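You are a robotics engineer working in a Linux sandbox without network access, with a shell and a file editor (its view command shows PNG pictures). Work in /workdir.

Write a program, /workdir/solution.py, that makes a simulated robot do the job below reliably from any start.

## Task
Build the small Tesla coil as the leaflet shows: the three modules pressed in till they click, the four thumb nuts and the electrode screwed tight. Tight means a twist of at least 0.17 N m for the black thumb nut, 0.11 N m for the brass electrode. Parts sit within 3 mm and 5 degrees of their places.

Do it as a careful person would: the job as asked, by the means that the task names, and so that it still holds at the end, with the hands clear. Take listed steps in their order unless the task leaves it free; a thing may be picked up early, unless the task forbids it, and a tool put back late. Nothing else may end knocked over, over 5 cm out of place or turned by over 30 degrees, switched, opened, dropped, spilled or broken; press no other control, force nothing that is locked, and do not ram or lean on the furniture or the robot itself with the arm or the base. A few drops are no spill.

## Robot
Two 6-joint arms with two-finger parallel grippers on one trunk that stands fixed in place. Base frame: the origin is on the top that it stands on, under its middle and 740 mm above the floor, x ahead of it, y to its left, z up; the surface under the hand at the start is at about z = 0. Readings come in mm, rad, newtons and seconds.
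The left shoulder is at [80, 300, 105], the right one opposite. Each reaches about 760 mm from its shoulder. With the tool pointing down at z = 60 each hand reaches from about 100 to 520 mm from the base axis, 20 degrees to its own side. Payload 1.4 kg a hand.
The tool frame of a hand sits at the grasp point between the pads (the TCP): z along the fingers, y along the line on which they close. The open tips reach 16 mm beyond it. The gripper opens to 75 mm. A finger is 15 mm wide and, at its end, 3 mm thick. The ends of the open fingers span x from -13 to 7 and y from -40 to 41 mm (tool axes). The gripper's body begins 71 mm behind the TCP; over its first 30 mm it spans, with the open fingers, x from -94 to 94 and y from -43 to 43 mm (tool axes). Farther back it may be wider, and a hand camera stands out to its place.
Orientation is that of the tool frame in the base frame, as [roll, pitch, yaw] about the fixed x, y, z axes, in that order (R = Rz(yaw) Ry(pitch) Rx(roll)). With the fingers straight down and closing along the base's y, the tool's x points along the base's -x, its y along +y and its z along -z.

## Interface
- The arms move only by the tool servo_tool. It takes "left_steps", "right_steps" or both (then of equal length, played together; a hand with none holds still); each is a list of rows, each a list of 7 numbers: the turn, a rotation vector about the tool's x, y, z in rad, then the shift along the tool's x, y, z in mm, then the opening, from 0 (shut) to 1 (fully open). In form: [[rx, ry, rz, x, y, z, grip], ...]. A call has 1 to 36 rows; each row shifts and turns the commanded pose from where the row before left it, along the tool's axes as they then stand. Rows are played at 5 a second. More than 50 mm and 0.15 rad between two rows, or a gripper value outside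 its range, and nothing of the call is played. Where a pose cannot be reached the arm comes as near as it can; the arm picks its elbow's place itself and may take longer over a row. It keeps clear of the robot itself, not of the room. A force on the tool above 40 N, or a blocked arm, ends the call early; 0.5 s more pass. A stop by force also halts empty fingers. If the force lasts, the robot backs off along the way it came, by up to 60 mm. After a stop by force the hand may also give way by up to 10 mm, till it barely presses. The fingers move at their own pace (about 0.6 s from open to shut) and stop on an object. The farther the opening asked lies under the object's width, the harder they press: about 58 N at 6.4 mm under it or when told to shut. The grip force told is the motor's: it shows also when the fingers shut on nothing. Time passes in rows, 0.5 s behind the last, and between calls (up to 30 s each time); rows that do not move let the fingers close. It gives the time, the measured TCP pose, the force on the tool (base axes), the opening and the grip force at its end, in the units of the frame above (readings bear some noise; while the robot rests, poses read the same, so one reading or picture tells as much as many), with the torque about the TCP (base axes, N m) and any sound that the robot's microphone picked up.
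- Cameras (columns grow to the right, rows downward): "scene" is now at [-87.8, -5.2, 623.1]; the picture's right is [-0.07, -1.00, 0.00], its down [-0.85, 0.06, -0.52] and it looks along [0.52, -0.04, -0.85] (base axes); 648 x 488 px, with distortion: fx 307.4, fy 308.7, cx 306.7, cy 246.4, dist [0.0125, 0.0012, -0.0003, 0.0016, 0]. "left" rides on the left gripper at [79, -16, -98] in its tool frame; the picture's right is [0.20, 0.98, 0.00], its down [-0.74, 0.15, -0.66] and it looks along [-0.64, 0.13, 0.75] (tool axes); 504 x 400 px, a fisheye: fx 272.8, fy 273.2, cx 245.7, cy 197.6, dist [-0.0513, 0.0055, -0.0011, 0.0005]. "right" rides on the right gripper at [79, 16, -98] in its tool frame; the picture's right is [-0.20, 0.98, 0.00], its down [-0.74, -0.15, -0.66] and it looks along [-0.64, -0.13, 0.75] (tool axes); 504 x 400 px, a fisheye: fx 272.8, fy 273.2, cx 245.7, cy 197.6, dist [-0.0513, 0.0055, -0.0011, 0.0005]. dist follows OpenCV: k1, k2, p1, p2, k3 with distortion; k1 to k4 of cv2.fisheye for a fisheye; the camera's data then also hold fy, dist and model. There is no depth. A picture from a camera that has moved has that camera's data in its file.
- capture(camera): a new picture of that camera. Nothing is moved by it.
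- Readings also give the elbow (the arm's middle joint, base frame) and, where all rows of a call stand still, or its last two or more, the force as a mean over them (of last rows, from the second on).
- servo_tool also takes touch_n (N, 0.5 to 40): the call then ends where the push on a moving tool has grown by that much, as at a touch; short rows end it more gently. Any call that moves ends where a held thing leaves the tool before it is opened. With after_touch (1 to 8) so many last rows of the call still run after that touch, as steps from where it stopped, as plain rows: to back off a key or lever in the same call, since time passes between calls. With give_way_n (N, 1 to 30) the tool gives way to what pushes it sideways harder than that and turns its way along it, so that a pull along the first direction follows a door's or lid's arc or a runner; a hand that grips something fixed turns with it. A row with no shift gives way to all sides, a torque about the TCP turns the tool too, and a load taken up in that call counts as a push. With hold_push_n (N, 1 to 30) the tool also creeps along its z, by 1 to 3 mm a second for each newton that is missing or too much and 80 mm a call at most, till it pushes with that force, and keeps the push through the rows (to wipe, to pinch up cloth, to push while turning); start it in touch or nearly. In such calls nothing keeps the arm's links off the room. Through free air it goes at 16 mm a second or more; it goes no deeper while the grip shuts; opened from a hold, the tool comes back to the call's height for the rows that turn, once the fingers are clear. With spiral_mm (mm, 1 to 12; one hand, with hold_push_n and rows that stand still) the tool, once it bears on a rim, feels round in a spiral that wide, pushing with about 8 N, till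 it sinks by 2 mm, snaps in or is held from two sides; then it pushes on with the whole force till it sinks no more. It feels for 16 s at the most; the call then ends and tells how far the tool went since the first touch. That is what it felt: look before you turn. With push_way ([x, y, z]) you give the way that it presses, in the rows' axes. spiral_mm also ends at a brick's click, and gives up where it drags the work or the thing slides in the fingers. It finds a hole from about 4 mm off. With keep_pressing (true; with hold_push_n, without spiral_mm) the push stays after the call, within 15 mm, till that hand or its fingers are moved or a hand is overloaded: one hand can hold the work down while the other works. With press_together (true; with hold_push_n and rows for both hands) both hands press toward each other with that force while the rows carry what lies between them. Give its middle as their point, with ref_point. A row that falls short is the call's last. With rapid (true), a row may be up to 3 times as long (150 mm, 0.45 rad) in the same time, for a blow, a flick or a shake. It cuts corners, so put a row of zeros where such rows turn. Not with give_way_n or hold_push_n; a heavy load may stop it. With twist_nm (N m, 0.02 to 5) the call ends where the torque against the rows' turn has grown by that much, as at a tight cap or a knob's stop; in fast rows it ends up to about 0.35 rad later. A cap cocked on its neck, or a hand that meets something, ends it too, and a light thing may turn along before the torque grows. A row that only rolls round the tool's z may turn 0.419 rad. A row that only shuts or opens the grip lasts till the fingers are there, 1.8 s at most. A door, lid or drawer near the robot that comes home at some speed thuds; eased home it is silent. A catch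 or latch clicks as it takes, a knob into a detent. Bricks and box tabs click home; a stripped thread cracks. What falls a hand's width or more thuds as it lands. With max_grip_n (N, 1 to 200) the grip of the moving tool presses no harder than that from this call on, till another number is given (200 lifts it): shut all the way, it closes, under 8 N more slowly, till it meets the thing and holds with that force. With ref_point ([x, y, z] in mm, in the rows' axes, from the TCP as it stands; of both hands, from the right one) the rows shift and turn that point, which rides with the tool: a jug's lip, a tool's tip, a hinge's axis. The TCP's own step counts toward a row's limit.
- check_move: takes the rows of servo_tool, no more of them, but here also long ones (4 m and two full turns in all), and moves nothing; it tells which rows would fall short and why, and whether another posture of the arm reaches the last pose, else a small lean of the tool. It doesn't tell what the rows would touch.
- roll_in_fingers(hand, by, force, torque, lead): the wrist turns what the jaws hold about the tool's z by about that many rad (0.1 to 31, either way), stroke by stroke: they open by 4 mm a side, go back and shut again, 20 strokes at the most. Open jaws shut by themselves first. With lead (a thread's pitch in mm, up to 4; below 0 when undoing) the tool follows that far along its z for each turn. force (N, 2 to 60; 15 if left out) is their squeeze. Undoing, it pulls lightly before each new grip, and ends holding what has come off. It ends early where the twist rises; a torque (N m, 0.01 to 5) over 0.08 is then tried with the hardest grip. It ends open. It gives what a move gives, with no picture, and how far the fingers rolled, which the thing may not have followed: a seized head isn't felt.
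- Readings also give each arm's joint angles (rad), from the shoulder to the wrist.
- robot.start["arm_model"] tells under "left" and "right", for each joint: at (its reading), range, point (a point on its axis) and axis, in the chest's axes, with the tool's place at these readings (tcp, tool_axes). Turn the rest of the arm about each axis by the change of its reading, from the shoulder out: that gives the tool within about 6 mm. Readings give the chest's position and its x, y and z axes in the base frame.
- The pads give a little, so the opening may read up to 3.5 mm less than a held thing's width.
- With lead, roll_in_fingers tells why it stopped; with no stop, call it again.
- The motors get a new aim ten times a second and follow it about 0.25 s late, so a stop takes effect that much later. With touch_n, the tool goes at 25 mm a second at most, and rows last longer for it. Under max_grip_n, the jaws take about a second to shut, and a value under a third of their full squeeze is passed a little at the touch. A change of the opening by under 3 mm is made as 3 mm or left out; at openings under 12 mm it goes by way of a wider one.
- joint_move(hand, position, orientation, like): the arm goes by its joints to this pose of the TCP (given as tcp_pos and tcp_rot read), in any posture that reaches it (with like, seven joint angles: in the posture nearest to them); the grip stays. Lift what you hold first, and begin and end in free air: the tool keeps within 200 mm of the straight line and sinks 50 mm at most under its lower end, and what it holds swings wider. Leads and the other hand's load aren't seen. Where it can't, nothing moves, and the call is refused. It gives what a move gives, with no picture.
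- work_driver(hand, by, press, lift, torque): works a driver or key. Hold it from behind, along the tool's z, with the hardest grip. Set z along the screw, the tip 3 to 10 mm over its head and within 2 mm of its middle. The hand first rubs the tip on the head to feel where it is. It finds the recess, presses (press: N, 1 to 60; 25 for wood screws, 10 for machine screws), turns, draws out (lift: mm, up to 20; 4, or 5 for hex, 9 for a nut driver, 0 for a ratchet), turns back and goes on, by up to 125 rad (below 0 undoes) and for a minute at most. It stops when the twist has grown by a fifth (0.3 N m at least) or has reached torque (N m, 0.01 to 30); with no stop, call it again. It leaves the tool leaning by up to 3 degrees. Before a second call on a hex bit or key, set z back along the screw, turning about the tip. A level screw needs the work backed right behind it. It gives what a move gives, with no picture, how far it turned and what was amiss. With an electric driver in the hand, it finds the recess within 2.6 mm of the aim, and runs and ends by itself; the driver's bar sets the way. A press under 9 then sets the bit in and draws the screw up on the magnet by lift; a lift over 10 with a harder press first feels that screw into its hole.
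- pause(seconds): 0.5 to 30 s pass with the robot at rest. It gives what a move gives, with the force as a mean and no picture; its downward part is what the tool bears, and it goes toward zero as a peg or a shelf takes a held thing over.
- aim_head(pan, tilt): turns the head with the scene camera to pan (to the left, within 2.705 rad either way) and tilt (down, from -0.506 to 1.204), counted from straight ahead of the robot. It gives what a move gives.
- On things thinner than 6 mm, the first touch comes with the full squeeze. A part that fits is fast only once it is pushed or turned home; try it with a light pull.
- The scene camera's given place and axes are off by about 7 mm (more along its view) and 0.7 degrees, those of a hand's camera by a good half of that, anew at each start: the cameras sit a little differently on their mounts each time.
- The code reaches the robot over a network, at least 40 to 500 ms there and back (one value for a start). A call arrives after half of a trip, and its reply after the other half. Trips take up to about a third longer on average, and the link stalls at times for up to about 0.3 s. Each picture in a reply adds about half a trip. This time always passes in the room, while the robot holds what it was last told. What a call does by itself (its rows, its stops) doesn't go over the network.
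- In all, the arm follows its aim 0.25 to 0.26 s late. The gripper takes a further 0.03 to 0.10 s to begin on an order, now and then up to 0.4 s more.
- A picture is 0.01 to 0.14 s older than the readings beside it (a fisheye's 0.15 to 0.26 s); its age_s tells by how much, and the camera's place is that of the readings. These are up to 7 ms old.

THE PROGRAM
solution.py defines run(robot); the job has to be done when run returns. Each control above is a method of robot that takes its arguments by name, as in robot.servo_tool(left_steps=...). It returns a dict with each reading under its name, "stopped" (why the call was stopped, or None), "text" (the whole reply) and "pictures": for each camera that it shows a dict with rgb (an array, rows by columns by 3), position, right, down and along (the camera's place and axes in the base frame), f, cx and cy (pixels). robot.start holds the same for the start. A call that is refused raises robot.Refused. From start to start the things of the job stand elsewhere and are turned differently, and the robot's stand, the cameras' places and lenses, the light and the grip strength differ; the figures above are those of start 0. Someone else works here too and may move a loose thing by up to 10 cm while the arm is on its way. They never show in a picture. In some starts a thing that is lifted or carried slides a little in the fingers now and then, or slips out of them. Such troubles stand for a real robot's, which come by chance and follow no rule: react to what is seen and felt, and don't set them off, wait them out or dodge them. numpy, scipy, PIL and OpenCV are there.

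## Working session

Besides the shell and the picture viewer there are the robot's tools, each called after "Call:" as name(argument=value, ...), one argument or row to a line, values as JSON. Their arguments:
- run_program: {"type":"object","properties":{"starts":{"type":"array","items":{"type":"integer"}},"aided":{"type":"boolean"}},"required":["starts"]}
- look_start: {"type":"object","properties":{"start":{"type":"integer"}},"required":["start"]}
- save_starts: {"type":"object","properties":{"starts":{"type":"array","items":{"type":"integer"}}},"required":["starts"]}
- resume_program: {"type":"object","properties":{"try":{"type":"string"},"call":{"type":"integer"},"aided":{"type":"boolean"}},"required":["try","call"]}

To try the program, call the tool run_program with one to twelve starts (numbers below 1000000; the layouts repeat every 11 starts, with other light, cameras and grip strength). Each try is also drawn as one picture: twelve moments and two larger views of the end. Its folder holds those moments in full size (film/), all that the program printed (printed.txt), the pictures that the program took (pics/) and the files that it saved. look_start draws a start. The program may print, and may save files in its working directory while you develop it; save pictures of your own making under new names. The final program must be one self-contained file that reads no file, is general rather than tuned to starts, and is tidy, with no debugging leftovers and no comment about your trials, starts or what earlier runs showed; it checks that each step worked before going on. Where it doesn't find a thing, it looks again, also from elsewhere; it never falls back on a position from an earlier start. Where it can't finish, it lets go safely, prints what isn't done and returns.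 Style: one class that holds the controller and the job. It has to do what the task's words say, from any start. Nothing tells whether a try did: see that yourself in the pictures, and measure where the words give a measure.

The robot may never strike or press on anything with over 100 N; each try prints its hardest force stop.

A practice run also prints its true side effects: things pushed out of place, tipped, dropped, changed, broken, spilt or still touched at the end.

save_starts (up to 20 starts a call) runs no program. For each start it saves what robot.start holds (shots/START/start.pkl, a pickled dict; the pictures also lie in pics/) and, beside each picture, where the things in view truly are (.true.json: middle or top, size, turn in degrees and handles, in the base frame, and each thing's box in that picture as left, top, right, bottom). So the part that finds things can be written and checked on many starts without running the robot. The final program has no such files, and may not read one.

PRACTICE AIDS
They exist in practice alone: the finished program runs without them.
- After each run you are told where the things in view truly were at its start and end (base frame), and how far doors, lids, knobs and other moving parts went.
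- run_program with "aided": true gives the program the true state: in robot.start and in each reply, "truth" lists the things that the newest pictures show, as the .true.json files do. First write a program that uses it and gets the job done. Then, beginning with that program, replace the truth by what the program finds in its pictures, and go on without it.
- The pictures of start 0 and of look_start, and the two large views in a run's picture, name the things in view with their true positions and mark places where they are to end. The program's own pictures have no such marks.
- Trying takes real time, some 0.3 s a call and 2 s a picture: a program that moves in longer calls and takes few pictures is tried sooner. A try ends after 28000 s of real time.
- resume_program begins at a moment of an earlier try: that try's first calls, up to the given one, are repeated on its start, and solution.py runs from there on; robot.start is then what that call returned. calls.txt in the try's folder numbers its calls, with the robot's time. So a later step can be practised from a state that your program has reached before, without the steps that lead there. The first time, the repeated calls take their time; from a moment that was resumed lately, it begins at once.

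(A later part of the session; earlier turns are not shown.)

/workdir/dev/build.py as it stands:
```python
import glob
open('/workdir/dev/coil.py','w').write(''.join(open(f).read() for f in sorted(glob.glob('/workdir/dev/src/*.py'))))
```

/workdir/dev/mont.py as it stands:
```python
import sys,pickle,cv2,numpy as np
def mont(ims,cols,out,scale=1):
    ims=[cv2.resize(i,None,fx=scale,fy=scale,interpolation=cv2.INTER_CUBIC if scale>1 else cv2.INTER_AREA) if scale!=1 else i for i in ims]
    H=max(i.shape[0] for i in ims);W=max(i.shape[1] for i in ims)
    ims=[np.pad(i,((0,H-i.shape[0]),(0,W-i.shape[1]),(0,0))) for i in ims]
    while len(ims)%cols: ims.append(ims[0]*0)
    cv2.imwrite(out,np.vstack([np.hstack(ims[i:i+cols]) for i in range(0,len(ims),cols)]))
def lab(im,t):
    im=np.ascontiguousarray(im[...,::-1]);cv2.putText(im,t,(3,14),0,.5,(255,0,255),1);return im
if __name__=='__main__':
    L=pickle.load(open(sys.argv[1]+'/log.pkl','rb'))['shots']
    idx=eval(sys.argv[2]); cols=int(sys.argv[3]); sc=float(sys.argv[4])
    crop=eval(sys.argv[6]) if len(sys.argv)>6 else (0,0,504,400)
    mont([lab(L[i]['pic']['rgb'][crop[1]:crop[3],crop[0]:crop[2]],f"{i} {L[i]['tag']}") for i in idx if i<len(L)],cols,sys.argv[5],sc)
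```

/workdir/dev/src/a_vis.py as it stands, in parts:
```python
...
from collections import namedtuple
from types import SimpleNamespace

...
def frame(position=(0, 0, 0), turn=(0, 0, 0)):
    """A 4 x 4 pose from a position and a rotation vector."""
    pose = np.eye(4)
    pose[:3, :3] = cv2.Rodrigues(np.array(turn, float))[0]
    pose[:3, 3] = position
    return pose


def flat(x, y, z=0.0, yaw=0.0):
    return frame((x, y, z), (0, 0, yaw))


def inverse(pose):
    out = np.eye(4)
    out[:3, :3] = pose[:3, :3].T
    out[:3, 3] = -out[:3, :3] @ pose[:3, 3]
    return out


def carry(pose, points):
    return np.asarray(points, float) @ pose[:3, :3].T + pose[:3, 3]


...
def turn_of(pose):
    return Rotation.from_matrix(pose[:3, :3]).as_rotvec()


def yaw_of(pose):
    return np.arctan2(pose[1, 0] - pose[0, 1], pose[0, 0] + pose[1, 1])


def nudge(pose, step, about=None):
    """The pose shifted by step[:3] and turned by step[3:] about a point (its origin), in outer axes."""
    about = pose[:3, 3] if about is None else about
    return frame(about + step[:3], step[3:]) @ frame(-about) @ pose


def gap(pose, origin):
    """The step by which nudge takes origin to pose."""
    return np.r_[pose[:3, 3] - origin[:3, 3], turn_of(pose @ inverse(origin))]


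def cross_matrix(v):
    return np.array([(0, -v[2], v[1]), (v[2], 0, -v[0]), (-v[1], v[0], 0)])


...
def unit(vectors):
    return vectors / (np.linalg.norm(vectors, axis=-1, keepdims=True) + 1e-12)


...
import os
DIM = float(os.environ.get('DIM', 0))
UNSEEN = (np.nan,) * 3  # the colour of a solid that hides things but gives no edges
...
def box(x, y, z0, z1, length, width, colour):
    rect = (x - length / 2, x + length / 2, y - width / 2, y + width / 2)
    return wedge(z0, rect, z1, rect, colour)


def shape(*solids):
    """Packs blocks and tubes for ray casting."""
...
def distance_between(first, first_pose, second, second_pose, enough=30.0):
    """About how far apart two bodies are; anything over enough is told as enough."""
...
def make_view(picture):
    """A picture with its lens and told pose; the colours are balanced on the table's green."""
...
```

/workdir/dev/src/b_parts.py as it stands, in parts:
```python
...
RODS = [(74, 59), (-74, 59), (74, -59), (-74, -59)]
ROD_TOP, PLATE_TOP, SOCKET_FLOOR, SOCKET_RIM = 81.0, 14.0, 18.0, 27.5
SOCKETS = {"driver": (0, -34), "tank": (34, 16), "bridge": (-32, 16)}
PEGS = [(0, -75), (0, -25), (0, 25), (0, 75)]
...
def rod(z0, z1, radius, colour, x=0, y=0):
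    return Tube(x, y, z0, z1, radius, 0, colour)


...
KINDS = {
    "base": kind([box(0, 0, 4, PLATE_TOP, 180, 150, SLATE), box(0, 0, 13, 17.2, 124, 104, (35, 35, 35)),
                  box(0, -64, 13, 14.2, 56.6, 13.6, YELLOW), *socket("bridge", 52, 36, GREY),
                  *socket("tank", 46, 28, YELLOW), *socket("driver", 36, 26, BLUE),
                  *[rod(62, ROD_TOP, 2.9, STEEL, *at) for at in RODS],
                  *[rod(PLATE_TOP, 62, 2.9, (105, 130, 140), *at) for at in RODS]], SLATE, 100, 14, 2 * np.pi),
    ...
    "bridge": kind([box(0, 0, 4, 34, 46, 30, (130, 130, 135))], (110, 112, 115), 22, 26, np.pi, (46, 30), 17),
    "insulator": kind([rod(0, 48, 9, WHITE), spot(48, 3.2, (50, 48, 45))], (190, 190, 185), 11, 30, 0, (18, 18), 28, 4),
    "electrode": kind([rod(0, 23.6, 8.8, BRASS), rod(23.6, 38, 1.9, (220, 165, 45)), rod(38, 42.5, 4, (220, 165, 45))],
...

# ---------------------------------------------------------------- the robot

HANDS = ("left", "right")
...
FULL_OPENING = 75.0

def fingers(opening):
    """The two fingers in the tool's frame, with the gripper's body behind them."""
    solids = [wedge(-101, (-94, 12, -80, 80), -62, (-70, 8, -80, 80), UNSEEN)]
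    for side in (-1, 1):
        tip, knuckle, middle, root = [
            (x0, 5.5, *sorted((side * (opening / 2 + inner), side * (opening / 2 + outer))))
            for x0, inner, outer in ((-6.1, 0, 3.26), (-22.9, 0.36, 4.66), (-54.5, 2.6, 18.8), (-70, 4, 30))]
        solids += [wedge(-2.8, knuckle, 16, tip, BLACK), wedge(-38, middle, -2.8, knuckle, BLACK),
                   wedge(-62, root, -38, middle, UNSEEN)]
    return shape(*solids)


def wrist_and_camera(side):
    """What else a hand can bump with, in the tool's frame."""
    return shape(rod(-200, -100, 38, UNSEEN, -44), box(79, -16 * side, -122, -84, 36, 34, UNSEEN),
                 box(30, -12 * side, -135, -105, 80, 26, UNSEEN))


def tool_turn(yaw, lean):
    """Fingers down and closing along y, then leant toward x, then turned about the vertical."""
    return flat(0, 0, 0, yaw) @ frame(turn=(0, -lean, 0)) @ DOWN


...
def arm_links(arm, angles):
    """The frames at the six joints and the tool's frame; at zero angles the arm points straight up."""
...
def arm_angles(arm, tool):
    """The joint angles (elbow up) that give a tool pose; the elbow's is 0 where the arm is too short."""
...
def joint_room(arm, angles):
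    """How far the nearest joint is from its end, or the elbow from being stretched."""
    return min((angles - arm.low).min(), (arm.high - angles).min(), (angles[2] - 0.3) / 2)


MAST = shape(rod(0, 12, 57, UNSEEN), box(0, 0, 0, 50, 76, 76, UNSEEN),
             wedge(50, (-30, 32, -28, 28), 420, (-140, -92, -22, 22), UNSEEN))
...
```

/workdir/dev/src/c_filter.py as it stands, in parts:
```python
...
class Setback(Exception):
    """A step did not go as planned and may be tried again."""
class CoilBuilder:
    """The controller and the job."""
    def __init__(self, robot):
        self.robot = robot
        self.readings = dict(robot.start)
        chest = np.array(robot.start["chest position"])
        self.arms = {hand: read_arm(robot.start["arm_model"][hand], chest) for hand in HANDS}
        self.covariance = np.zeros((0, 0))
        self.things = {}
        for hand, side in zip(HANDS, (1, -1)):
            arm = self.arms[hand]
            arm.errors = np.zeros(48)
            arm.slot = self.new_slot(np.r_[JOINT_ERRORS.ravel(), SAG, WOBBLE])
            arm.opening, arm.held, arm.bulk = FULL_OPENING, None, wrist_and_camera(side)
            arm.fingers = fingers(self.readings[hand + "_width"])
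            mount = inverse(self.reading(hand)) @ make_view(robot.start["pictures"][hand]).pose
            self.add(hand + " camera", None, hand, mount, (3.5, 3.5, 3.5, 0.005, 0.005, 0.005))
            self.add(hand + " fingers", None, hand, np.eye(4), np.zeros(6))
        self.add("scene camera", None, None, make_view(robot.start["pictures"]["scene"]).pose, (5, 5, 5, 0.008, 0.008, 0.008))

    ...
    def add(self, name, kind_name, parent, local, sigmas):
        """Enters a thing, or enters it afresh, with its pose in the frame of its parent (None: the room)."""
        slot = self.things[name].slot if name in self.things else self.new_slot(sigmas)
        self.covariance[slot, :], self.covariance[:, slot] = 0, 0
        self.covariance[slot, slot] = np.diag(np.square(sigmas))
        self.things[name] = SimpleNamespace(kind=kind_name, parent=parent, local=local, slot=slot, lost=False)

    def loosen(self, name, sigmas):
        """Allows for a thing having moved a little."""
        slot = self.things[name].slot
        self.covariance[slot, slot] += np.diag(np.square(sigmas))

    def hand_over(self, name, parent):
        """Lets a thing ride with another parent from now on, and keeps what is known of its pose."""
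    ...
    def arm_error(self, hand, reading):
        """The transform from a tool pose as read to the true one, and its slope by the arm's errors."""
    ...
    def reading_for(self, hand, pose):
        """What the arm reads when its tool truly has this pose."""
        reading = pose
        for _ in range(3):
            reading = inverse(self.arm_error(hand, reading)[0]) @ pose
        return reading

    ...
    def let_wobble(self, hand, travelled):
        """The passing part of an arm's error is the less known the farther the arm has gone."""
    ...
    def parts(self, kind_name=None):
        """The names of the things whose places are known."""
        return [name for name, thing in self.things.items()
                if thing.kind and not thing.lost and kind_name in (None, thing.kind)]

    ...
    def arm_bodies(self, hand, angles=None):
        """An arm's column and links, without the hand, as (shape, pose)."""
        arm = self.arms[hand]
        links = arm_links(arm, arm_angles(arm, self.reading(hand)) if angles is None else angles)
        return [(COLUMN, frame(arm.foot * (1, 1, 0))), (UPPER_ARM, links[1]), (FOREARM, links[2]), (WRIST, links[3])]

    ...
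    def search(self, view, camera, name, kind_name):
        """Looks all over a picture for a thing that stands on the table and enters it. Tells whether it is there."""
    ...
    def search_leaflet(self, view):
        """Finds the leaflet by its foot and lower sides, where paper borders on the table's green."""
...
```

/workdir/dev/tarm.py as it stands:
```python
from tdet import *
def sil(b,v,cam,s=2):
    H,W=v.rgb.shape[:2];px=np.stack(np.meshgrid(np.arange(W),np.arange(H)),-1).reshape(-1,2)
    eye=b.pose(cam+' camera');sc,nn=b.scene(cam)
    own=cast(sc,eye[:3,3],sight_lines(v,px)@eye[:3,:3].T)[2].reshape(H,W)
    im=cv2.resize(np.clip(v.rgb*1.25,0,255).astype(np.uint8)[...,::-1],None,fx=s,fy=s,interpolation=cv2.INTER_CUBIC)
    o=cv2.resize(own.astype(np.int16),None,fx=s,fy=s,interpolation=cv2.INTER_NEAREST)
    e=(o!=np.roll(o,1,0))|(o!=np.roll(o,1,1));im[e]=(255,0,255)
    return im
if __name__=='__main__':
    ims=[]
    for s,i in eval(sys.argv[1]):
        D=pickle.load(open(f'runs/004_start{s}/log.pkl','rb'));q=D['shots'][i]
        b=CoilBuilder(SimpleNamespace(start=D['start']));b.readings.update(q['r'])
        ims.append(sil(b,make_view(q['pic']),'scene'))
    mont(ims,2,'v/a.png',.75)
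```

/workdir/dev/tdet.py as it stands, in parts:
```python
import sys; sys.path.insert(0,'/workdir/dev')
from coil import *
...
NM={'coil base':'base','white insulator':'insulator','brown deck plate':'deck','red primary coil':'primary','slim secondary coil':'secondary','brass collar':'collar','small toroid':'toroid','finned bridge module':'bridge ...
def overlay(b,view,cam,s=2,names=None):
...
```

```bash
cd /workdir; sed -i "s/os.environ.get('DIM', 0)/os.environ.get('DIM', 0.3)/" dev/src/a_vis.py
cat >> dev/src/c_filter.py <<'E'

    def look(self, camera, *names):
        """Takes a picture and learns from all that is in it. Tells for each name what sight tells."""
        view = self.capture(camera)
        eye = self.pose(camera + " camera")[:3, 3]
        marks = [name for name in self.parts() if name not in names and name != "leaflet" and self.things[name].parent not in HANDS]
        marks.sort(key=lambda name: np.linalg.norm(self.pose(name)[:3, 3] - eye) / np.sqrt(self.body(name).reach))
        if camera in HANDS and not self.arms[camera].held:
            self.sight(view, camera, camera + " fingers")
        seen = {name: self.sight(view, camera, name) for name in names}
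        for name in marks[:6]:
            seen[name] = self.sight(view, camera, name)
        self.view = view
        return seen
E
cat > dev/src/d_motion.py <<'E'

    # ------------------------------------------------------------ moving

    def command(self, control, **arguments):
        """Calls the robot and keeps its readings."""
        before = {hand: self.reading(hand) for hand in HANDS}
        reply = getattr(self.robot, control)(**arguments)
        self.readings.update(reply)
        for hand in HANDS:
            self.let_wobble(hand, span(gap(self.reading(hand), before[hand])))
            self.arms[hand].fingers = fingers(round(self.readings[hand + "_width"], 1))
        return reply

    def rows(self, hand, readings, pace):
        """Servo rows that lead through the given readings by at most pace mm each."""
        rows, last = [], self.reading(hand)
        for reading in readings:
            origin, step = last, gap(reading, last)
            count = int(max(np.linalg.norm(step[:3]) / pace, np.linalg.norm(step[3:]) * 330 / pace)) + 1
            for k in range(1, count + 1):
                pose = nudge(origin, step * k / count)
                local, last = inverse(last) @ pose, pose
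                rows.append([*map(float, turn_of(local)), *map(float, local[:3, 3]), self.arms[hand].opening / FULL_OPENING])
        return rows

    def follow(self, hand, readings, pace=40.0, **options):
        """Moves a hand through the given readings; ends early where the robot stops."""
        rows = self.rows(hand, readings, pace)
        for first in range(0, len(rows), 36):
            reply = self.command("servo_tool", **{hand + "_steps": rows[first:first + 36]}, **options)
            if reply["stopped"]:
                break
        return reply

    def glide(self, hand, pose, pace=20.0, **options):
        """Moves the tool straight to a true pose."""
        return self.follow(hand, [self.reading_for(hand, pose)], pace, **options)

    def settle(self, hand, pose, tolerance, pace=15.0):
        """Glides to a true pose and corrects what friction leaves of the way."""
        for _ in range(5):
            step = gap(pose, self.pose(hand))
            if span(step * (1, 1, 0.4, 0.3, 0.3, 0.3)) < tolerance:
                return
            if self.glide(hand, pose, pace)["stopped"]:
                raise Setback(f"the {hand} hand met something")

    def set_opening(self, hand, opening, **options):
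        self.arms[hand].opening = float(np.clip(opening, 0, FULL_OPENING))
        return self.command("servo_tool", **{hand + "_steps": [[0.0] * 6 + [self.arms[hand].opening / FULL_OPENING]]}, **options)

    def angles(self, hand, pose=None):
        """The joint angles as read now, or for a true tool pose."""
        return arm_angles(self.arms[hand], self.reading(hand) if pose is None else self.reading_for(hand, pose))

    def obstacles(self, hand, leave_out=()):
        """All that a hand must keep clear of, as (shape, pose, extra distance)."""
        other = HANDS[hand == "left"]
        robot = self.arm_bodies(other) + [(MAST, np.eye(4)), (self.arms[other].bulk, self.pose(other))]
        things = [(self.body(name), self.pose(name), 0) for name in self.parts() + [other + " fingers"]
                  if name not in leave_out and name != self.arms[hand].held]
        return things + [(*body, 15) for body in robot] + [(*wall, 0) for wall in self.walls]

    def clearance(self, hand, angles, obstacles, opening, load=None):
        """The least distance of an arm at these angles, with a load as (shape, pose in the tool), from obstacles."""
        reading = arm_links(self.arms[hand], angles)[-1]
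        tool = self.arm_error(hand, reading)[0] @ reading
        column, upper, *links = self.arm_bodies(hand, angles)
        front = [(fingers(round(opening)), tool), (self.arms[hand].bulk, tool)] + ([(load[0], tool @ load[1])] if load else [])
        least = min(distance_between(*body, *own, 60) - 15 for body in front for own in (column, upper))
        middles = np.array([carry(pose, body.middle) for body, pose, _ in obstacles])
        reaches = np.array([body.reach + extra for body, _, extra in obstacles])
        for body, pose in front + links + [upper]:
            for k in np.flatnonzero(np.linalg.norm(middles - carry(pose, body.middle), axis=1) - reaches - body.reach < least):
                other, other_pose, extra = obstacles[k]
                least = min(least, distance_between(body, pose, other, other_pose, max(least, 0) + extra) - extra)
        return least

    def travel(self, hand, pose):
        """Takes the tool to a true pose through free air, by way of other postures where need be."""
        arm, obstacles = self.arms[hand], self.obstacles(hand) + [(TABLE_TOP, np.eye(4), 0)]
        load = (self.body(arm.held), self.things[arm.held].local) if arm.held else None
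        opening = self.readings[hand + "_width"] if arm.held else max(self.readings[hand + "_width"], arm.opening)
        ends = [self.angles(hand), self.angles(hand, pose)]
        tight = [(arm_links(arm, end)[-1], self.clearance(hand, end, obstacles, opening, load)) for end in ends]

        @cache
        def leg(first, second):
            """The readings along a straight way of the joints, or None if it comes too near to anything."""
            first, second = np.array(first), np.array(second)
            count = int(np.abs((second - first) * JOINT_LEVERS).sum() / 30) + 2
            postures = first + np.linspace(0, 1, count)[1:, None] * (second - first)
            readings = [arm_links(arm, angles)[-1] for angles in postures]
            for k in np.random.default_rng(0).permutation(count - 1):
                margin = min(24, *[room - 2 + span(gap(readings[k], end)) / 6 for end, room in tight])
                if self.clearance(hand, postures[k], obstacles, opening, load) < margin:
                    return None
            return readings

        for way in self.ways(hand, *ends):
            legs = list(takewhile(bool, (leg(tuple(first), tuple(second)) for first, second in zip(way, way[1:]))))
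            if len(legs) == len(way) - 1:
                reply = self.follow(hand, thinned(legs), 35.0 if arm.held else 45.0)
                if reply["stopped"] or span(gap(pose, self.pose(hand))) > 25:
                    raise Setback(f"the {hand} hand did not get through")
                return
        raise Setback(f"the {hand} hand has no free way")

    def ways(self, hand, start, end):
        """Lists of joint angles from start to end, the shortest first."""
        arm, random = self.arms[hand], np.random.default_rng(0)
        yield [start, end]

        def lifted(angles, count):
            tool = arm_links(arm, angles)[-1]
            across = np.cross(unit((tool[:3, 3] - arm.foot) * (1, 1, 0)), (0, 0, 1))
            for rise, lean in random.uniform((10, 0), (190, 0.7), (count, 2)):
                step = np.r_[random.normal(size=2) * rise / 3, rise, lean * across * random.uniform()]
                via = arm_angles(arm, nudge(tool, step))
                if joint_room(arm, via) > 0.04:
                    yield via

        ways = [[start, via, end] for share in (0, 0.25, 0.5, 0.75, 1) for via in lifted(start + share * (end - start), 30)]
        ways += [[start, *vias, end] for vias in product(islice(lifted(start, 200), 14), islice(lifted(end, 200), 14))]
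        yield from sorted(ways, key=lambda way: np.linalg.norm(np.diff(way, axis=0) * JOINT_LEVERS, axis=1).sum())

    def rest_pose(self, hand, place=RESTS[0]):
        x, y, z, yaw, lean = place
        side = 1 if hand == "left" else -1
        return flat(x, side * y, z) @ tool_turn(side * yaw, lean)

    def park(self, hand):
        if span(gap(self.rest_pose(hand), self.pose(hand))) > 40:
            self.travel(hand, self.rest_pose(hand))
E
cat > dev/src/e_job.py <<'E'

    # ------------------------------------------------------------ finding the kit

    def raise_hands(self):
        """Lifts both hands from where they start to where they hide little."""
        rows = {}
        for hand in HANDS:
            start = self.reading(hand)
            up = flat(*start[:3, 3] + (0, 0, 70)) @ tool_turn(0, 0.35)
            way = [raised(start, 15), up, self.rest_pose(hand, (280, 300, 240, 0, 0.44)), self.rest_pose(hand)]
            rows[hand + "_steps"] = self.rows(hand, way, 35.0)
        longest = max(map(len, rows.values()))
        self.command("servo_tool", **{key: steps + [[0.0] * 6 + [1.0]] * (longest - len(steps)) for key, steps in rows.items()})

    def missing(self):
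        return [name for name in NAMES if name not in self.parts()]

    def search_missing(self, view, camera):
        """Seeks in a picture all that has no known place."""
        for name in self.missing():
            kind_name = name.split()[0]
            if name == "leaflet":
                self.search_leaflet(view)
            elif name in self.missing() and (kind_name != "insulator" or name in self.things):
                if self.search(view, camera, name, kind_name) and name == "rack":
                    for k, peg in enumerate(PEGS):
                        self.add(f"insulator {k + 1}", "insulator", "rack", flat(*peg, 10), (0.4, 0.4, 0.1, 0.004, 0.004, 0))

    def survey(self):
        """Finds all things with the head's camera, moving the hands out of its way where some stay hidden."""
        for place in RESTS + RESTS[:1]:
            for hand in HANDS:
                if span(gap(self.rest_pose(hand, place), self.pose(hand))) > 60:
                    self.follow(hand, [self.rest_pose(hand, place)], 35.0)
            view = self.capture("scene")
            for hand in HANDS:
                self.sight(view, "scene", hand + " fingers")
            self.search_missing(view, "scene")
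            if not self.missing():
                break

    # ------------------------------------------------------------ taking hold

    def holds(self, hand, grip, pose, spins, rise):
        """Ways to hold a thing at this pose, with its spins about its own axis, as (cost, pose), cheapest first."""
        found = []
        for spin in spins:
            spun = pose @ flat(0, 0, 0, spin)
            tool = spun @ grip.tool
            if tool[2, 2] < -0.4 and joint_room(self.arms[hand], arm_angles(self.arms[hand], tool)) > -0.1:
                low, high = (self.angles(hand, raised(tool, height)) for height in (0, rise))
                room = min(joint_room(self.arms[hand], low), joint_room(self.arms[hand], high))
                if room > 0.03:
                    found.append((0.03 / room + 0.15 * abs(low[5]) + 0.5 * abs(low[4]), spun))
        return sorted(found, key=lambda hold: hold[0])

    def best_hold(self, hand, name, grip, holds, rise):
        """The cheapest of the holds that leaves room for the hand on its way down."""
        obstacles, best = self.obstacles(hand, [name]), (np.inf, None)
        for cost, pose in holds:
            if cost >= best[0]:
                break
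            room = np.inf
            for height in (0, rise / 2, rise):
                angles = self.angles(hand, raised(pose @ grip.tool, height))
                room = min(room, self.clearance(hand, angles, obstacles, grip.width + 16) if room > 1 else 0)
            if room > 1 and cost + 3 / room < best[0]:
                best = (cost + 3 / room, pose)
        return best

    def plan(self, name, source, goal, entry):
        """The best hand and grip to take a thing from one pose to another, or None."""
        spec = KINDS[self.things[name].kind]
        spins = np.zeros(1) if spec.turn else np.arange(0, 2 * np.pi, np.pi / 12)
        rises = (spec.body.high[2] - spec.tips + HOVER, entry + HOVER)
        options, best = [], None
        for hand, grip in product(HANDS, grips(self.things[name].kind)):
            takes = self.holds(hand, grip, source, spins, rises[0])
            puts = self.holds(hand, grip, goal, spins, rises[1]) if takes else []
            if puts:
                options.append((grip.cost + takes[0][0] + puts[0][0], hand, grip, takes, puts))
        for least, hand, grip, takes, puts in sorted(options, key=lambda option: option[0]):
            if best and least >= best.cost:
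                break
            put = self.best_hold(hand, name, grip, puts, rises[1])
            take = self.best_hold(hand, name, grip, takes, rises[0]) if put[0] < np.inf else put
            if grip.cost + take[0] + put[0] < (best.cost if best else np.inf):
                best = SimpleNamespace(cost=grip.cost + take[0] + put[0], hand=hand, grip=grip, take=take[1], put=put[1], rise=rises[0])
        return best

    def spun_like(self, name, pose, model):
        """A round thing's pose, spun about its own axis to be nearest to the model."""
        return pose if KINDS[self.things[name].kind].turn else pose @ flat(0, 0, 0, yaw_of(inverse(pose) @ model))

    def take(self, name, plan):
        """Goes to a thing, looking on the way down, grips it and lifts it."""
        hand, grip, arm = plan.hand, plan.grip, self.arms[plan.hand]
        self.park(HANDS[hand == "left"])

        def aim():
            return self.spun_like(name, self.pose(name), plan.take) @ grip.tool

        arm.opening = min(grip.width + 22, FULL_OPENING)
        self.travel(hand, raised(aim(), plan.rise))
        for height, tolerance in ((plan.rise - HOVER + 6, 2.0), (0, 1.2), (0, 0.8)):
            self.loosen(name, (0.3, 0.3, 0, 0, 0, 0.003 * bool(KINDS[self.things[name].kind].turn)))
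            if self.look(hand, name)[name] is False:
                self.things[name].lost = True
                raise Setback(f"the {name} is not where it was")
            self.settle(hand, raised(aim(), height), tolerance)
        self.things[name].local = inverse(self.pose(self.things[name].parent)) @ self.spun_like(name, self.pose(name), plan.take)
        self.set_opening(hand, 0)
        if abs(self.readings[hand + "_width"] - grip.width + 1.5) > 4:
            raise Setback(f"the fingers missed the {name}")
        arm.held = name
        self.hand_over(name, hand)
        self.centre_in_fingers(name, grip)
        self.glide(hand, raised(self.pose(hand), plan.rise))

    def centre_in_fingers(self, name, grip):
        """The pads have pushed a thing to their middle and turned it parallel to them."""
        thing = self.things[name]
        step = gap(inverse(grip.tool), thing.local)
        pads = np.zeros(6)
        pads[[3, 5]] = step[[3, 5]]
        thing.local = nudge(thing.local, pads, np.zeros(3))
        thing.local[1, 3] = inverse(grip.tool)[1, 3]
        self.loosen(name, (0.4, 0.6, 0.4, 0.005, 0.01, 0.005))

    # ------------------------------------------------------------ putting in place

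    def seat_pose(self, seat):
        return self.pose(seat.parent) @ seat.local

    def bring(self, hand, seat, model):
        """Carries the held thing to just over its seat and lines it up by sight."""
        name = self.arms[hand].held

        def aim(height):
            pose = self.spun_like(name, self.seat_pose(seat), model)
            return pose @ flat(0, 0, seat.entry + height) @ inverse(self.things[name].local)

        self.travel(hand, aim(HOVER))
        for height, tolerance in ((8, 1.5), (4, 0.6), (4, 0.5)):
            self.loosen(name, (0.2, 0.2, 0.2, 0.003, 0.003, 0.003))
            self.loosen("base", (0.2, 0.2, 0, 0, 0, 0.001))
            self.look(hand, name, seat.parent)
            self.settle(hand, aim(height), tolerance)

    def offset(self, name, seat):
        """Where a thing's foot is from its seat, in the seat's axes."""
        return (inverse(self.seat_pose(seat)) @ self.pose(name))[:3, 3]

    def press(self, hand, force, rows=3, **options):
        """Pushes straight down with a force."""
        way = [float(v) for v in -self.pose(hand)[2, :3]]
        still = [[0.0] * 6 + [self.arms[hand].opening / FULL_OPENING]] * rows
        return self.command("servo_tool", **{hand + "_steps": still}, hold_push_n=force, push_way=way, **options)

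    def let_go(self, hand, seat, grip, rise):
        name, self.arms[hand].held = self.arms[hand].held, None
        self.set_opening(hand, grip.width + 14)
        self.hand_over(name, seat.parent)
        self.loosen(name, (0.5, 0.5, 1.0, 0.005, 0.005, 0.005))
        self.glide(hand, raised(self.pose(hand), rise))

    def fit(self, name, seat):
        plan = self.plan(name, self.pose(name), self.seat_pose(seat), seat.entry)
        if plan is None:
            raise Setback(f"no hand can take the {name} to its place")
        self.take(name, plan)
        self.bring(plan.hand, seat, plan.put)
        self.press(plan.hand, seat.force, spiral_mm=3)
        self.let_go(plan.hand, seat, plan.grip, plan.rise)
        self.look(plan.hand, name, seat.parent)
E
python3 - <<'E'
p='/workdir/dev/src/a_vis.py';s=open(p).read()
s=s.replace("from types import","from functools import cache, lru_cache\nfrom itertools import islice, product, takewhile\nfrom types import")
s=s.replace('''def cross_matrix(v):''','''def span(step):
    """The size of a step, with a turn counted by how far it moves a point 150 mm away."""
    return np.linalg.norm(step * (1, 1, 1, 150, 150, 150))


def raised(pose, height):
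    return flat(0, 0, height) @ pose


def thinned(legs):
    """The poses of some legs of a way in one list, without those that lie close to the last."""
    poses = []
    for leg in legs:
        for pose in leg[:-1]:
            if not poses or span(gap(pose, poses[-1]) * (1, 1, 1, 2, 2, 2)) > 20:
                poses.append(pose)
        poses.append(leg[-1])
    return poses


def cross_matrix(v):''')
open(p,'w').write(s)
p='/workdir/dev/src/b_parts.py';s=open(p).read()
s=s.replace("def fingers(opening):","@lru_cache(200)\ndef fingers(opening):")
s=s.replace('''
# ---------------------------------------------------------------- the robot''','''NAMES = ["leaflet"] + [name if spec.count == 1 else f"{name} {k + 1}"
                       for name, spec in KINDS.items() if name != "leaflet" for k in range(spec.count)]

Seat = namedtuple("Seat", "kind parent local entry force")
SEATS = [
    *[Seat(name, "base", flat(*at, 14), SOCKET_RIM - 14, 25) for name, at in SOCKETS.items()],
    *[Seat("insulator", "base", flat(*at, PLATE_TOP), ROD_TOP - PLATE_TOP, 6) for at in RODS],
    Seat("deck", "base", flat(0, 0, 62), ROD_TOP - 62, 8),
    *[Seat("nut", "base", flat(*at, 67.2), ROD_TOP - 67.2, 5) for at in RODS],
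    Seat("primary", "deck", flat(0, 0, 5.2), 25.8, 8),
    Seat("secondary", "deck", flat(0, 0, 11), 20, 10),
    Seat("collar", "secondary", flat(0, 0, 120.5), 24, 5),
    Seat("toroid", "secondary", flat(0, 0, 120), 12, 5),
    Seat("electrode", "secondary", flat(0, 0, 134.5), 10, 5),
]

# ---------------------------------------------------------------- the robot''')
s+='''TABLE_TOP = shape(box(300, 0, -60, 0, 1400, 2000, UNSEEN))
JOINT_LEVERS = np.array((350, 350, 350, 220, 180, 100))
RESTS = [(230, 300, 300, 0, 0.78), (210, 420, 240, 0.7, 0.44), (170, 170, 300, -0.87, 0.78)]  # x, y, z, yaw, lean
HOVER = 22.0


@cache
def grips(kind_name):
    """The ways to hold a kind of thing: the tool's pose in the thing's frame, the width gripped and a cost."""
    spec, found = KINDS[kind_name], []
    yaws = np.arange(0, 2 * np.pi, np.pi / (6 if kind_name == "deck" else 2)) if spec.turn else [0.0]
    for yaw, lean, aside in product(yaws, np.radians((0, 10, 20, 30, 40)), (-38, 38) if kind_name == "toroid" else (0,)):
        height = spec.tips + 16 * np.cos(lean) + 5.5 * np.sin(lean)
        width = spec.widths[abs(np.cos(yaw)) > 0.7]
        found.append(SimpleNamespace(tool=flat(0, aside, height) @ tool_turn(yaw, lean), width=width,
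                                     cost=2 * lean + 0.3 * (width > min(spec.widths))))
    return found
'''
s=s.replace("spec.widths[abs(np.cos(yaw)) > 0.7]","spec.widths[int(abs(np.cos(yaw)) > 0.7)]")
s=s.replace('''    return shape(rod(-200, -100, 38, UNSEEN, -44), box(79, -16 * side, -122, -84, 36, 34, UNSEEN),''','''    return shape(rod(-200, -100, 38, UNSEEN, -44), box(79, -16 * side, -126, -80, 46, 42, UNSEEN),''')
open(p,'w').write(s)
p='/workdir/dev/src/c_filter.py';s=open(p).read()
s=s.replace("        self.things = {}\n","        self.things, self.walls = {}, []\n")
open(p,'w').write(s)
E
cat > dev/dev.py <<'E'
"""Development wrapper: logging, overlays, checkpoints."""
import sys,os,pickle,time,copy,traceback
sys.path.insert(0,'/workdir/dev')
import coil
from coil import *
from tdet import overlay,NM
np.set_printoptions(precision=1,suppress=True,linewidth=200)
def f(v,d=1): return '['+' '.join(f'{x:.{d}f}' for x in v)+']'
def g6(s): return f(s[:3])+f(np.degrees(s[3:]))
class Spy:
    def __init__(s,robot,n=0): s.r=robot;s.n=n;s.start=robot.start;s.Refused=robot.Refused;s.pic=None;s.truth=None
    def __getattr__(s,k):
        fn=getattr(s.r,k)
        def call(**a):
            s.n+=1;r=fn(**a)
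            if k=='capture': s.pic=r['pictures'][a['camera']];s.truth=r.get('truth')
            return r
        return call
class Dev(CoilBuilder):
    verbose=True;nlook=0
    def log(s,*a):
        with open('log.txt','a') as o: print(f'#{s.robot.n} t{s.readings["time_s"]:.0f}',*a,file=o)
    def say(s,*a): s.log(*a);print(*a)
    def command(s,control,**a):
        hs=[h for h in HANDS if h+'_steps' in a or a.get('hand')==h];before={h:s.reading(h) for h in hs}
        r=super().command(control,**a)
        for h in hs:
            want=before[h]
            for row in a.get(h+'_steps',[]): want=want@frame(row[3:6],row[:3])
            opts={k:v for k,v in a.items() if 'steps' not in k and k not in('push_way','hand')}
            extra={k:v for k,v in r.items() if not k.startswith(('left_','right_')) and k not in('text','pictures','truth','time_s','chest position','chest axes','head pan, tilt') and v is not None}
            s.log(control[:5],h[0],len(a.get(h+'_steps',[])),opts or '','d',g6(gap(s.reading(h),before[h])),'miss',g6(gap(s.reading(h),want)),'F',f(r[h+'_force'],0),'M',f(r[h+'_moment'],2),'w',r[h+'_width'],'g',r[h+'_grasp_force'],extra or '')
        return r
    def capture(s,camera):
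        v=super().capture(camera);s.cur=(v,camera);s.sights=[];s.before=s.state()
        return v
    def state(s):
        d={k:v for k,v in s.__dict__.items() if k not in('robot','cur','before','view','sights','last_fit')}
        d['readings']={k:v for k,v in d['readings'].items() if k not in('pictures','text','truth')}
        d['arms']={h:SimpleNamespace(**{k:v for k,v in a.__dict__.items() if k not in('slope','key','pose')}) for h,a in d['arms'].items()}
        return pickle.dumps(d)
    def sight(s,view,camera,name,*a,**k):
        r=super().sight(view,camera,name,*a,**k);t=s.last_fit
        if r is not None: s.sights.append(f"{name[:3]}{name[-1] if name[-1].isdigit() else ''}{'' if r else '!NO'} m{t.match:.2f} n{t.count:.0f} s{t.strain:.1f} {f(t.step[:3])}{f(np.degrees(t.step[3:])) if len(s.sights)<3 else ''}")
        return r
    def keep(s,names=()):
        v,cam=s.cur;os.makedirs('looks',exist_ok=True)
        pickle.dump(dict(state=s.before,pic=s.robot.pic,cam=cam,names=names,after=s.state(),truth=s.robot.truth),open(f'looks/{s.robot.n:04d}.pkl','wb'))
        s.log('LOOK',cam,' | '.join(s.sights))
    def look(s,camera,*names,**k):
        r=super().look(camera,*names,**k);s.keep(names);return r
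    def search_missing(s,view,camera):
        r=super().search_missing(view,camera);s.keep();s.log('missing',s.missing());return r
    def plan(s,*a,**k):
        t=time.time();p=super().plan(*a,**k)
        s.log('PLAN',a[0],p and (p.hand,round(p.cost,2),'lean',round(np.degrees(np.arccos(-p.grip.tool[2,2]))),'w',p.grip.width,f(np.degrees(s.angles(p.hand,p.take@p.grip.tool)),0),f(np.degrees(s.angles(p.hand,p.put@p.grip.tool)),0)),f'{time.time()-t:.1f}s');return p
    def checkpoint(s,tag):
        open(f'ck_{s.robot.n}.pkl','wb').write(s.state());s.log('=====',tag)
def restore(data,robot=None):
    b=Dev.__new__(Dev);b.__dict__.update(pickle.loads(data));b.robot=robot;b.sights=[]
    for h,side in zip(HANDS,(1,-1)): b.arms[h].bulk=wrist_and_camera(side)
    return b
def begin(robot,resume=None):
    if resume is None: return Dev(Spy(robot))
    b=restore(open(f'/workdir/runs/{resume[0]}/ck_{resume[1]}.pkl','rb').read(),Spy(robot,resume[1]))
    b.readings.update({k:v for k,v in robot.start.items() if k.startswith(('left_','right_','time'))});return b
E
cat > dev/show.py <<'E'
"""show.py RUN "[calls]" cols scale [crop] [raw]: overlays of looks"""
from dev import *
from mont import mont
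import glob
run=glob.glob('runs/'+sys.argv[1]+'*')[0];ims=[];sc=float(sys.argv[4])
crop=eval(sys.argv[5]) if len(sys.argv)>5 else None
for n in eval(sys.argv[2]):
    D=pickle.load(open(f'{run}/looks/{n:04d}.pkl','rb'));b=restore(D['after']);v=make_view(D['pic'])
    im=overlay(b,v,D['cam'],sc,['none'] if len(sys.argv)>6 else None)
    if crop: im=np.ascontiguousarray(im[int(crop[1]*sc):int(crop[3]*sc),int(crop[0]*sc):int(crop[2]*sc)])
    cv2.putText(im,f'{n}',(3,16),0,.6,(0,255,255),2);ims.append(im)
mont(ims,int(sys.argv[3]),'v/a.png')
E
cat > solution.py <<'E'
import sys; sys.path.insert(0,'/workdir/dev')
from dev import *
def run(robot):
    b=begin(robot)
    b.raise_hands(); b.survey(); b.checkpoint('surveyed')
    for seat in SEATS[:5]:
        name=seat.kind if seat.kind!='insulator' else f'insulator {SEATS.index(seat) if False else [id(x) for x in SEATS].index(id(seat))-2}'
        b.fit(name,seat); b.say(name,'offset',f(b.offset(name,seat))); b.checkpoint(name)
E
python3 dev/build.py; cat > dev/tplan.py <<'E'
from dev import *
for s in eval(sys.argv[1]):
    D=pickle.load(open(f'runs/004_start{s}/log.pkl','rb'));L=D['shots']
    b=CoilBuilder(SimpleNamespace(start=D['start']))
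    for q in (L[1],L[3],L[2]):
        b.readings.update(q['r']);v=make_view(q['pic'])
        for h in HANDS: print(b.sight(v,'scene',h+' fingers'),b.last_fit and round(b.last_fit.match,2),end=' ')
        b.search_missing(v,'scene')
        if not b.missing(): break
    b.readings.update(L[1]['r']);print(s,b.missing());o=[]
    for seat in SEATS:
        t=time.time();ps=[(b.plan(n,b.pose(n),b.seat_pose(seat),seat.entry),n) for n in b.parts(seat.kind) if b.things[n].parent in (None,'rack')]
        ok=[p for p in ps if p[0]];p,n=min(ok,key=lambda p:p[0].cost) if ok else ps[0]
        o.append(f"{n[:3]} "+(f"{p.hand[0]}{np.degrees(np.arccos(-p.grip.tool[2,2])):.0f} c{p.cost:.1f}" if p else 'NONE')+f' {time.time()-t:.0f}s')
        b.add(n,seat.kind,seat.parent,seat.local,np.zeros(6))
    print(' | '.join(o))
E
OMP_NUM_THREADS=1 python3 dev/tplan.py "[0,1]"
```

```text
None None None None 0 []
dri l0 c1.1 0s | tan l10 c2.1 0s | bri NONE 0s | ins l10 c1.1 2s | ins l0 c0.8 2s | ins l10 c1.0 2s | ins l0 c0.8 1s | dec r10 c0.8 0s | nut l10 c1.6 5s | nut l0 c1.8 4s | nut r0 c1.9 3s | nut l0 c2.0 2s | pri r10 c0.9 1s | sec r20 c1.2 0s | col NONE 0s | tor r30 c2.4 1s | ele r30 c2.0 0s
None None None None None None None None True 0.64 None None 1 ['primary']Traceback (most recent call last):
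  File "/workdir/dev/tplan.py", line 13, in <module>
    ok=[p for p in ps if p[0]];p,n=min(ok,key=lambda p:p[0].cost) if ok else ps[0]
                                                                             ~~^^^
IndexError: list index out of range
```

```bash
cd /workdir; cat > /tmp/t.py <<'E'
import sys; sys.path.insert(0,'/workdir/dev')
from dev import *
from tarm import sil
from mont import mont
D=pickle.load(open(f'runs/004_start0/log.pkl','rb'));L=D['shots']
b=CoilBuilder(SimpleNamespace(start=D['start']));b.readings.update(L[1]['r']);b.search_missing(make_view(L[1]['pic']),'scene')
print(np.degrees(b.arms['left'].low),np.degrees(b.arms['left'].high))
for n,h in (('bridge','left'),('collar','right')):
    print(n,b.pose(n)[:3,3],np.degrees(yaw_of(b.pose(n))))
    for g in grips(n):
        lean=round(np.degrees(np.arccos(-g.tool[2,2])))
        if lean>20: continue
        for sp in ([0] if n=='bridge' else np.radians(range(0,360,45))):
            t=b.pose(n)@flat(0,0,0,sp)@g.tool;a=b.angles(h,t)
            if abs(a[5])<2.3: print(lean,g.width,f(np.degrees(a),0),round(joint_room(b.arms[h],a),2),round(b.clearance(h,a,b.obstacles(h,[n]),g.width+16)))
D=pickle.load(open(f'runs/004_start1/log.pkl','rb'));L=D['shots'];ims=[]
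for i in (1,2,3):
    b=CoilBuilder(SimpleNamespace(start=D['start']));b.readings.update(L[i]['r']);ims.append(sil(b,make_view(L[i]['pic']),'scene',1)[:,250:])
mont(ims,3,'v/a.png',1.4)
E
python3 /tmp/t.py
```

```text
[-173.   -88.   -11.7  -74.2  -88.  -118. ] [148.  118.  161.3 101.8  88.  118. ]
bridge [129.  195.8   0. ] -106.80321663259332
0 30 [-69 -23 130 73 0 38] 0.5 -8
10 30 [-61 -32 134 72 7 45] 0.48 -16
20 30 [-51 -40 137 72 17 55] 0.43 -26
0 46 [-46 -22 130 72 -0 -30] 0.51 7
10 46 [-53 -32 134 71 -6 -35] 0.48 -3
20 46 [-62 -42 138 70 -14 -43] 0.41 -16
0 30 [-37 -39 138 82 -0 -111] 0.13 -48
10 30 [-51 -33 134 85 -8 -125] -0.12 -44
0 46 [-74 -42 138 83 -0 123] -0.09 -50
collar [ 193.2 -357.2   -0. ] -74.57843002585713
0 22 [-35 -17 130 67 -0 40] 0.55 7
0 22 [-25 -13 128 66 -0 5] 0.59 -32
0 22 [-15 -15 129 66 -0 -30] 0.56 -13
0 22 [-7 -22 133 69 -0 -67] 0.49 -16
0 22 [-7 -32 138 74 -0 -112] 0.1 -37
0 22 [-37 -35 139 75 -0 127] -0.16 -42
0 22 [-41 -25 135 70 -0 79] 0.46 -17
10 22 [-28 -26 134 65 7 47] 0.48 -6
10 22 [-24 -25 134 61 1 6] 0.48 -44
10 22 [-20 -25 134 63 -6 -35] 0.48 -18
10 22 [-18 -26 134 70 -10 -78] 0.48 -17
10 22 [-19 -26 134 78 -8 -124] -0.11 -33
10 22 [-29 -26 134 72 10 91] 0.47 -18
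20 22 [-18 -33 138 64 17 55] 0.41 -20
20 22 [-23 -38 140 58 2 7] 0.37 -48
20 22 [-27 -35 139 61 -13 -41] 0.4 -21
20 22 [-29 -26 134 72 -20 -90] 0.47 -18
20 22 [-17 -23 133 75 20 103] 0.26 -17
```

View /workdir/v/a.png

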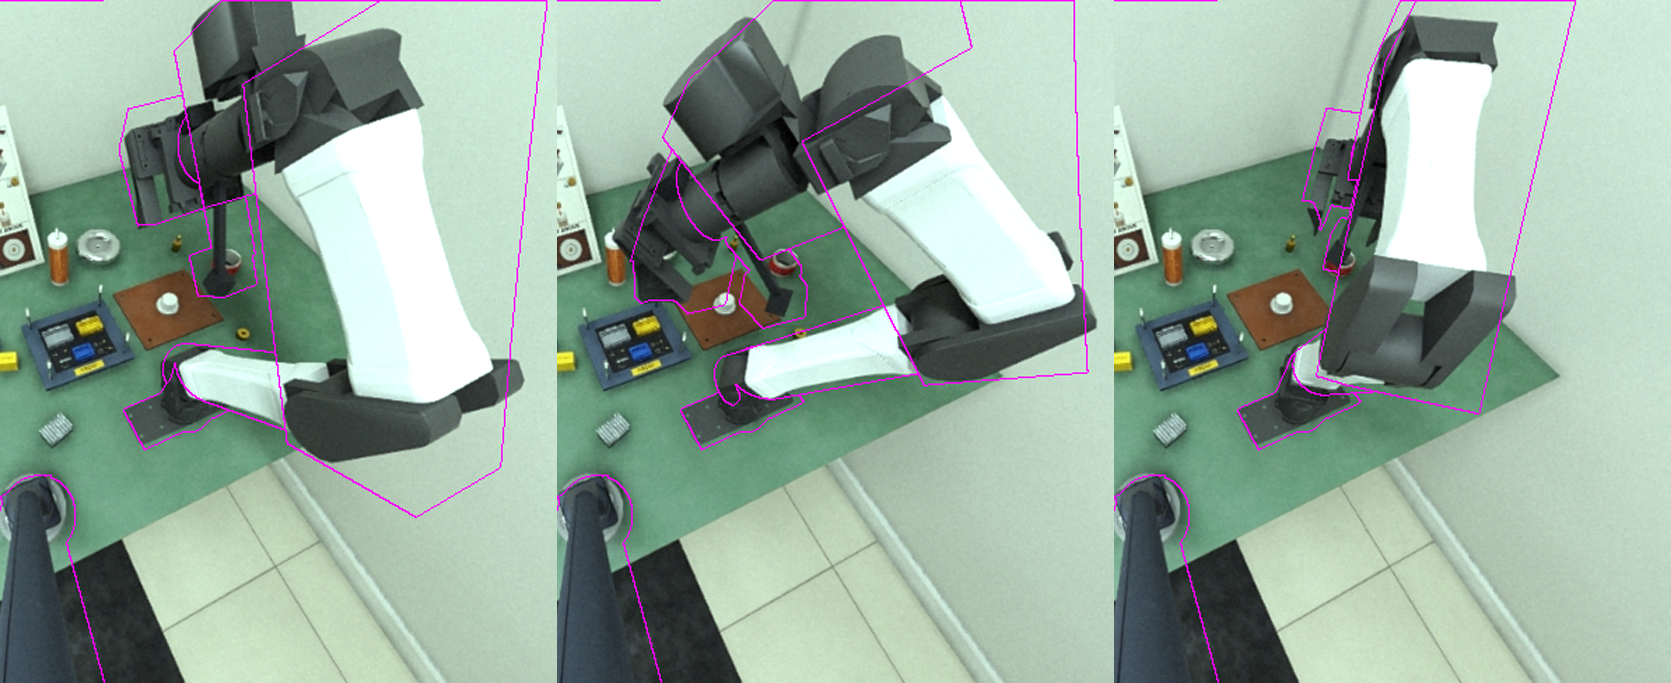

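```bash
cd /workdir; cp solution.py /tmp/sol_next.py; cat > solution.py <<'E'
import sys; sys.path.insert(0,'/workdir/dev')
from dev import *
def run(robot):
    b=begin(robot);b.raise_hands();out=[]
    b.follow('left',[b.rest_pose('left',(260,300,420,0,1.4))]);b.follow('right',[b.rest_pose('right',(260,300,420,0,1.4))]);b.capture('scene');b.keep()
    b.follow('left',[b.rest_pose('left',(300,300,200,0,.4))])
    def probe(poses,tag):
        last=b.reading('left');rows=[]
        for p in poses:
            l=inverse(last)@p;last=p;rows.append([*map(float,turn_of(l)),*map(float,l[:3,3]),.6])
        try: r=robot.check_move(left_steps=rows)
        except robot.Refused as e: r={'text':'REFUSED '+str(e)}
        out.append((tag,poses,{k:v for k,v in r.items() if k!='pictures'}))
    for z in (20,70,120):
        for lean in (-25,-12,0,20):
            for yaw in (-105,-70,-35,0,35,70,105):
                T=tool_turn(np.radians(yaw),np.radians(lean))
                probe([flat(60+r,300,z)@T for r in range(230,50,-8)],('own',z,lean,yaw))
    for z in (20,70):
        for yaw in (-130,-90,-50,-10):
            for x in (20,60,100):
                T=tool_turn(np.radians(yaw),0.1)
                probe([flat(200,120,z)@T,flat(140,110,z)@T]+[flat(x,y,z)@T for y in range(110,-30,-8)],('mast',z,x,yaw))
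    pickle.dump(out,open('probe.pkl','wb'));print(out[3][2]['text'][:900])
E
```

```text
(no output)
```

Call:
run_program(
  starts=[1],
)

```text
start 1: the program ran to its end; ended at 31 s after 113 calls; force stops 0; side effects: none; picture: runs/005_start1/film.png
truly, at the start (base frame, mm): coil base middle [253.0, -181.0, 41.0], turned -91.0 degrees; white insulator middle [257.0, 40.0, 34.0], turned -85.0 degrees; white insulator middle [307.0, 44.0, 34.0], turned -85.0 degrees; white insulator middle [357.0, 49.0, 34.0], turned -85.0 degrees; white insulator middle [407.0, 54.0, 34.0], turned -85.0 degrees; brown deck plate middle [260.0, -390.0, 16.0], turned -90.0 degrees; red primary coil middle [304.0, -563.0, 17.0], turned -62.0 degrees; slim secondary coil middle [420.0, -213.0, 72.0], turned -111.0 degrees; brass collar middle [139.0, -490.0, 6.0], turned -106.0 degrees; small toroid middle [465.0, -326.0, 14.0], turned -53.0 degrees; finned bridge module middle [101.0, -78.0, 17.0], turned -71.0 degrees; yellow tank capacitor middle [260.0, -41.0, 17.0], turned -108.0 degrees; blue driver module middle [312.0, -24.0, 13.0], turned -78.0 degrees; black thumb nut middle [376.0, 184.0, 7.0], turned 172.0 degrees; black thumb nut middle [374.0, 111.0, 7.0], turned -162.0 degrees; black thumb nut middle [331.0, 161.0, 7.0], turned -175.0 degrees
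truly, at the end (base frame, mm): coil base middle [253.0, -181.0, 41.0], turned -91.0 degrees; white insulator middle [257.0, 40.0, 34.0], turned -85.0 degrees; white insulator middle [307.0, 44.0, 34.0], turned -85.0 degrees; white insulator middle [357.0, 49.0, 34.0], turned -85.0 degrees; white insulator middle [407.0, 54.0, 34.0], turned -85.0 degrees; brown deck plate middle [260.0, -390.0, 16.0], turned -90.0 degrees; red primary coil middle [304.0, -563.0, 17.0], turned -62.0 degrees; slim secondary coil middle [420.0, -213.0, 72.0], turned -111.0 degrees; brass collar middle [139.0, -490.0, 6.0], turned -106.0 degrees; small toroid middle [465.0, -326.0, 14.0], turned -53.0 degrees; finned bridge module middle [101.0, -78.0, 17.0], turned -71.0 degrees; yellow tank capacitor middle [260.0, -41.0, 17.0], turned -108.0 degrees; blue driver module middle [312.0, -24.0, 13.0], turned -78.0 degrees; black thumb nut middle [376.0, 184.0, 7.0], turned 172.0 degrees; black thumb nut middle [374.0, 111.0, 7.0], turned -162.0 degrees; black thumb nut middle [331.0, 161.0, 7.0], turned -175.0 degrees
left hand would fall short: row 16, 17, 18, 19, 20, 21, 22, 23 (row 16: the arm would meet the robot's body; short by 4.0 mm and 0.0 rad; no clear posture reaches the last pose from here; it does with the tool turned by [0.471, 0.0, -0.227] rad about the base axes)
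```

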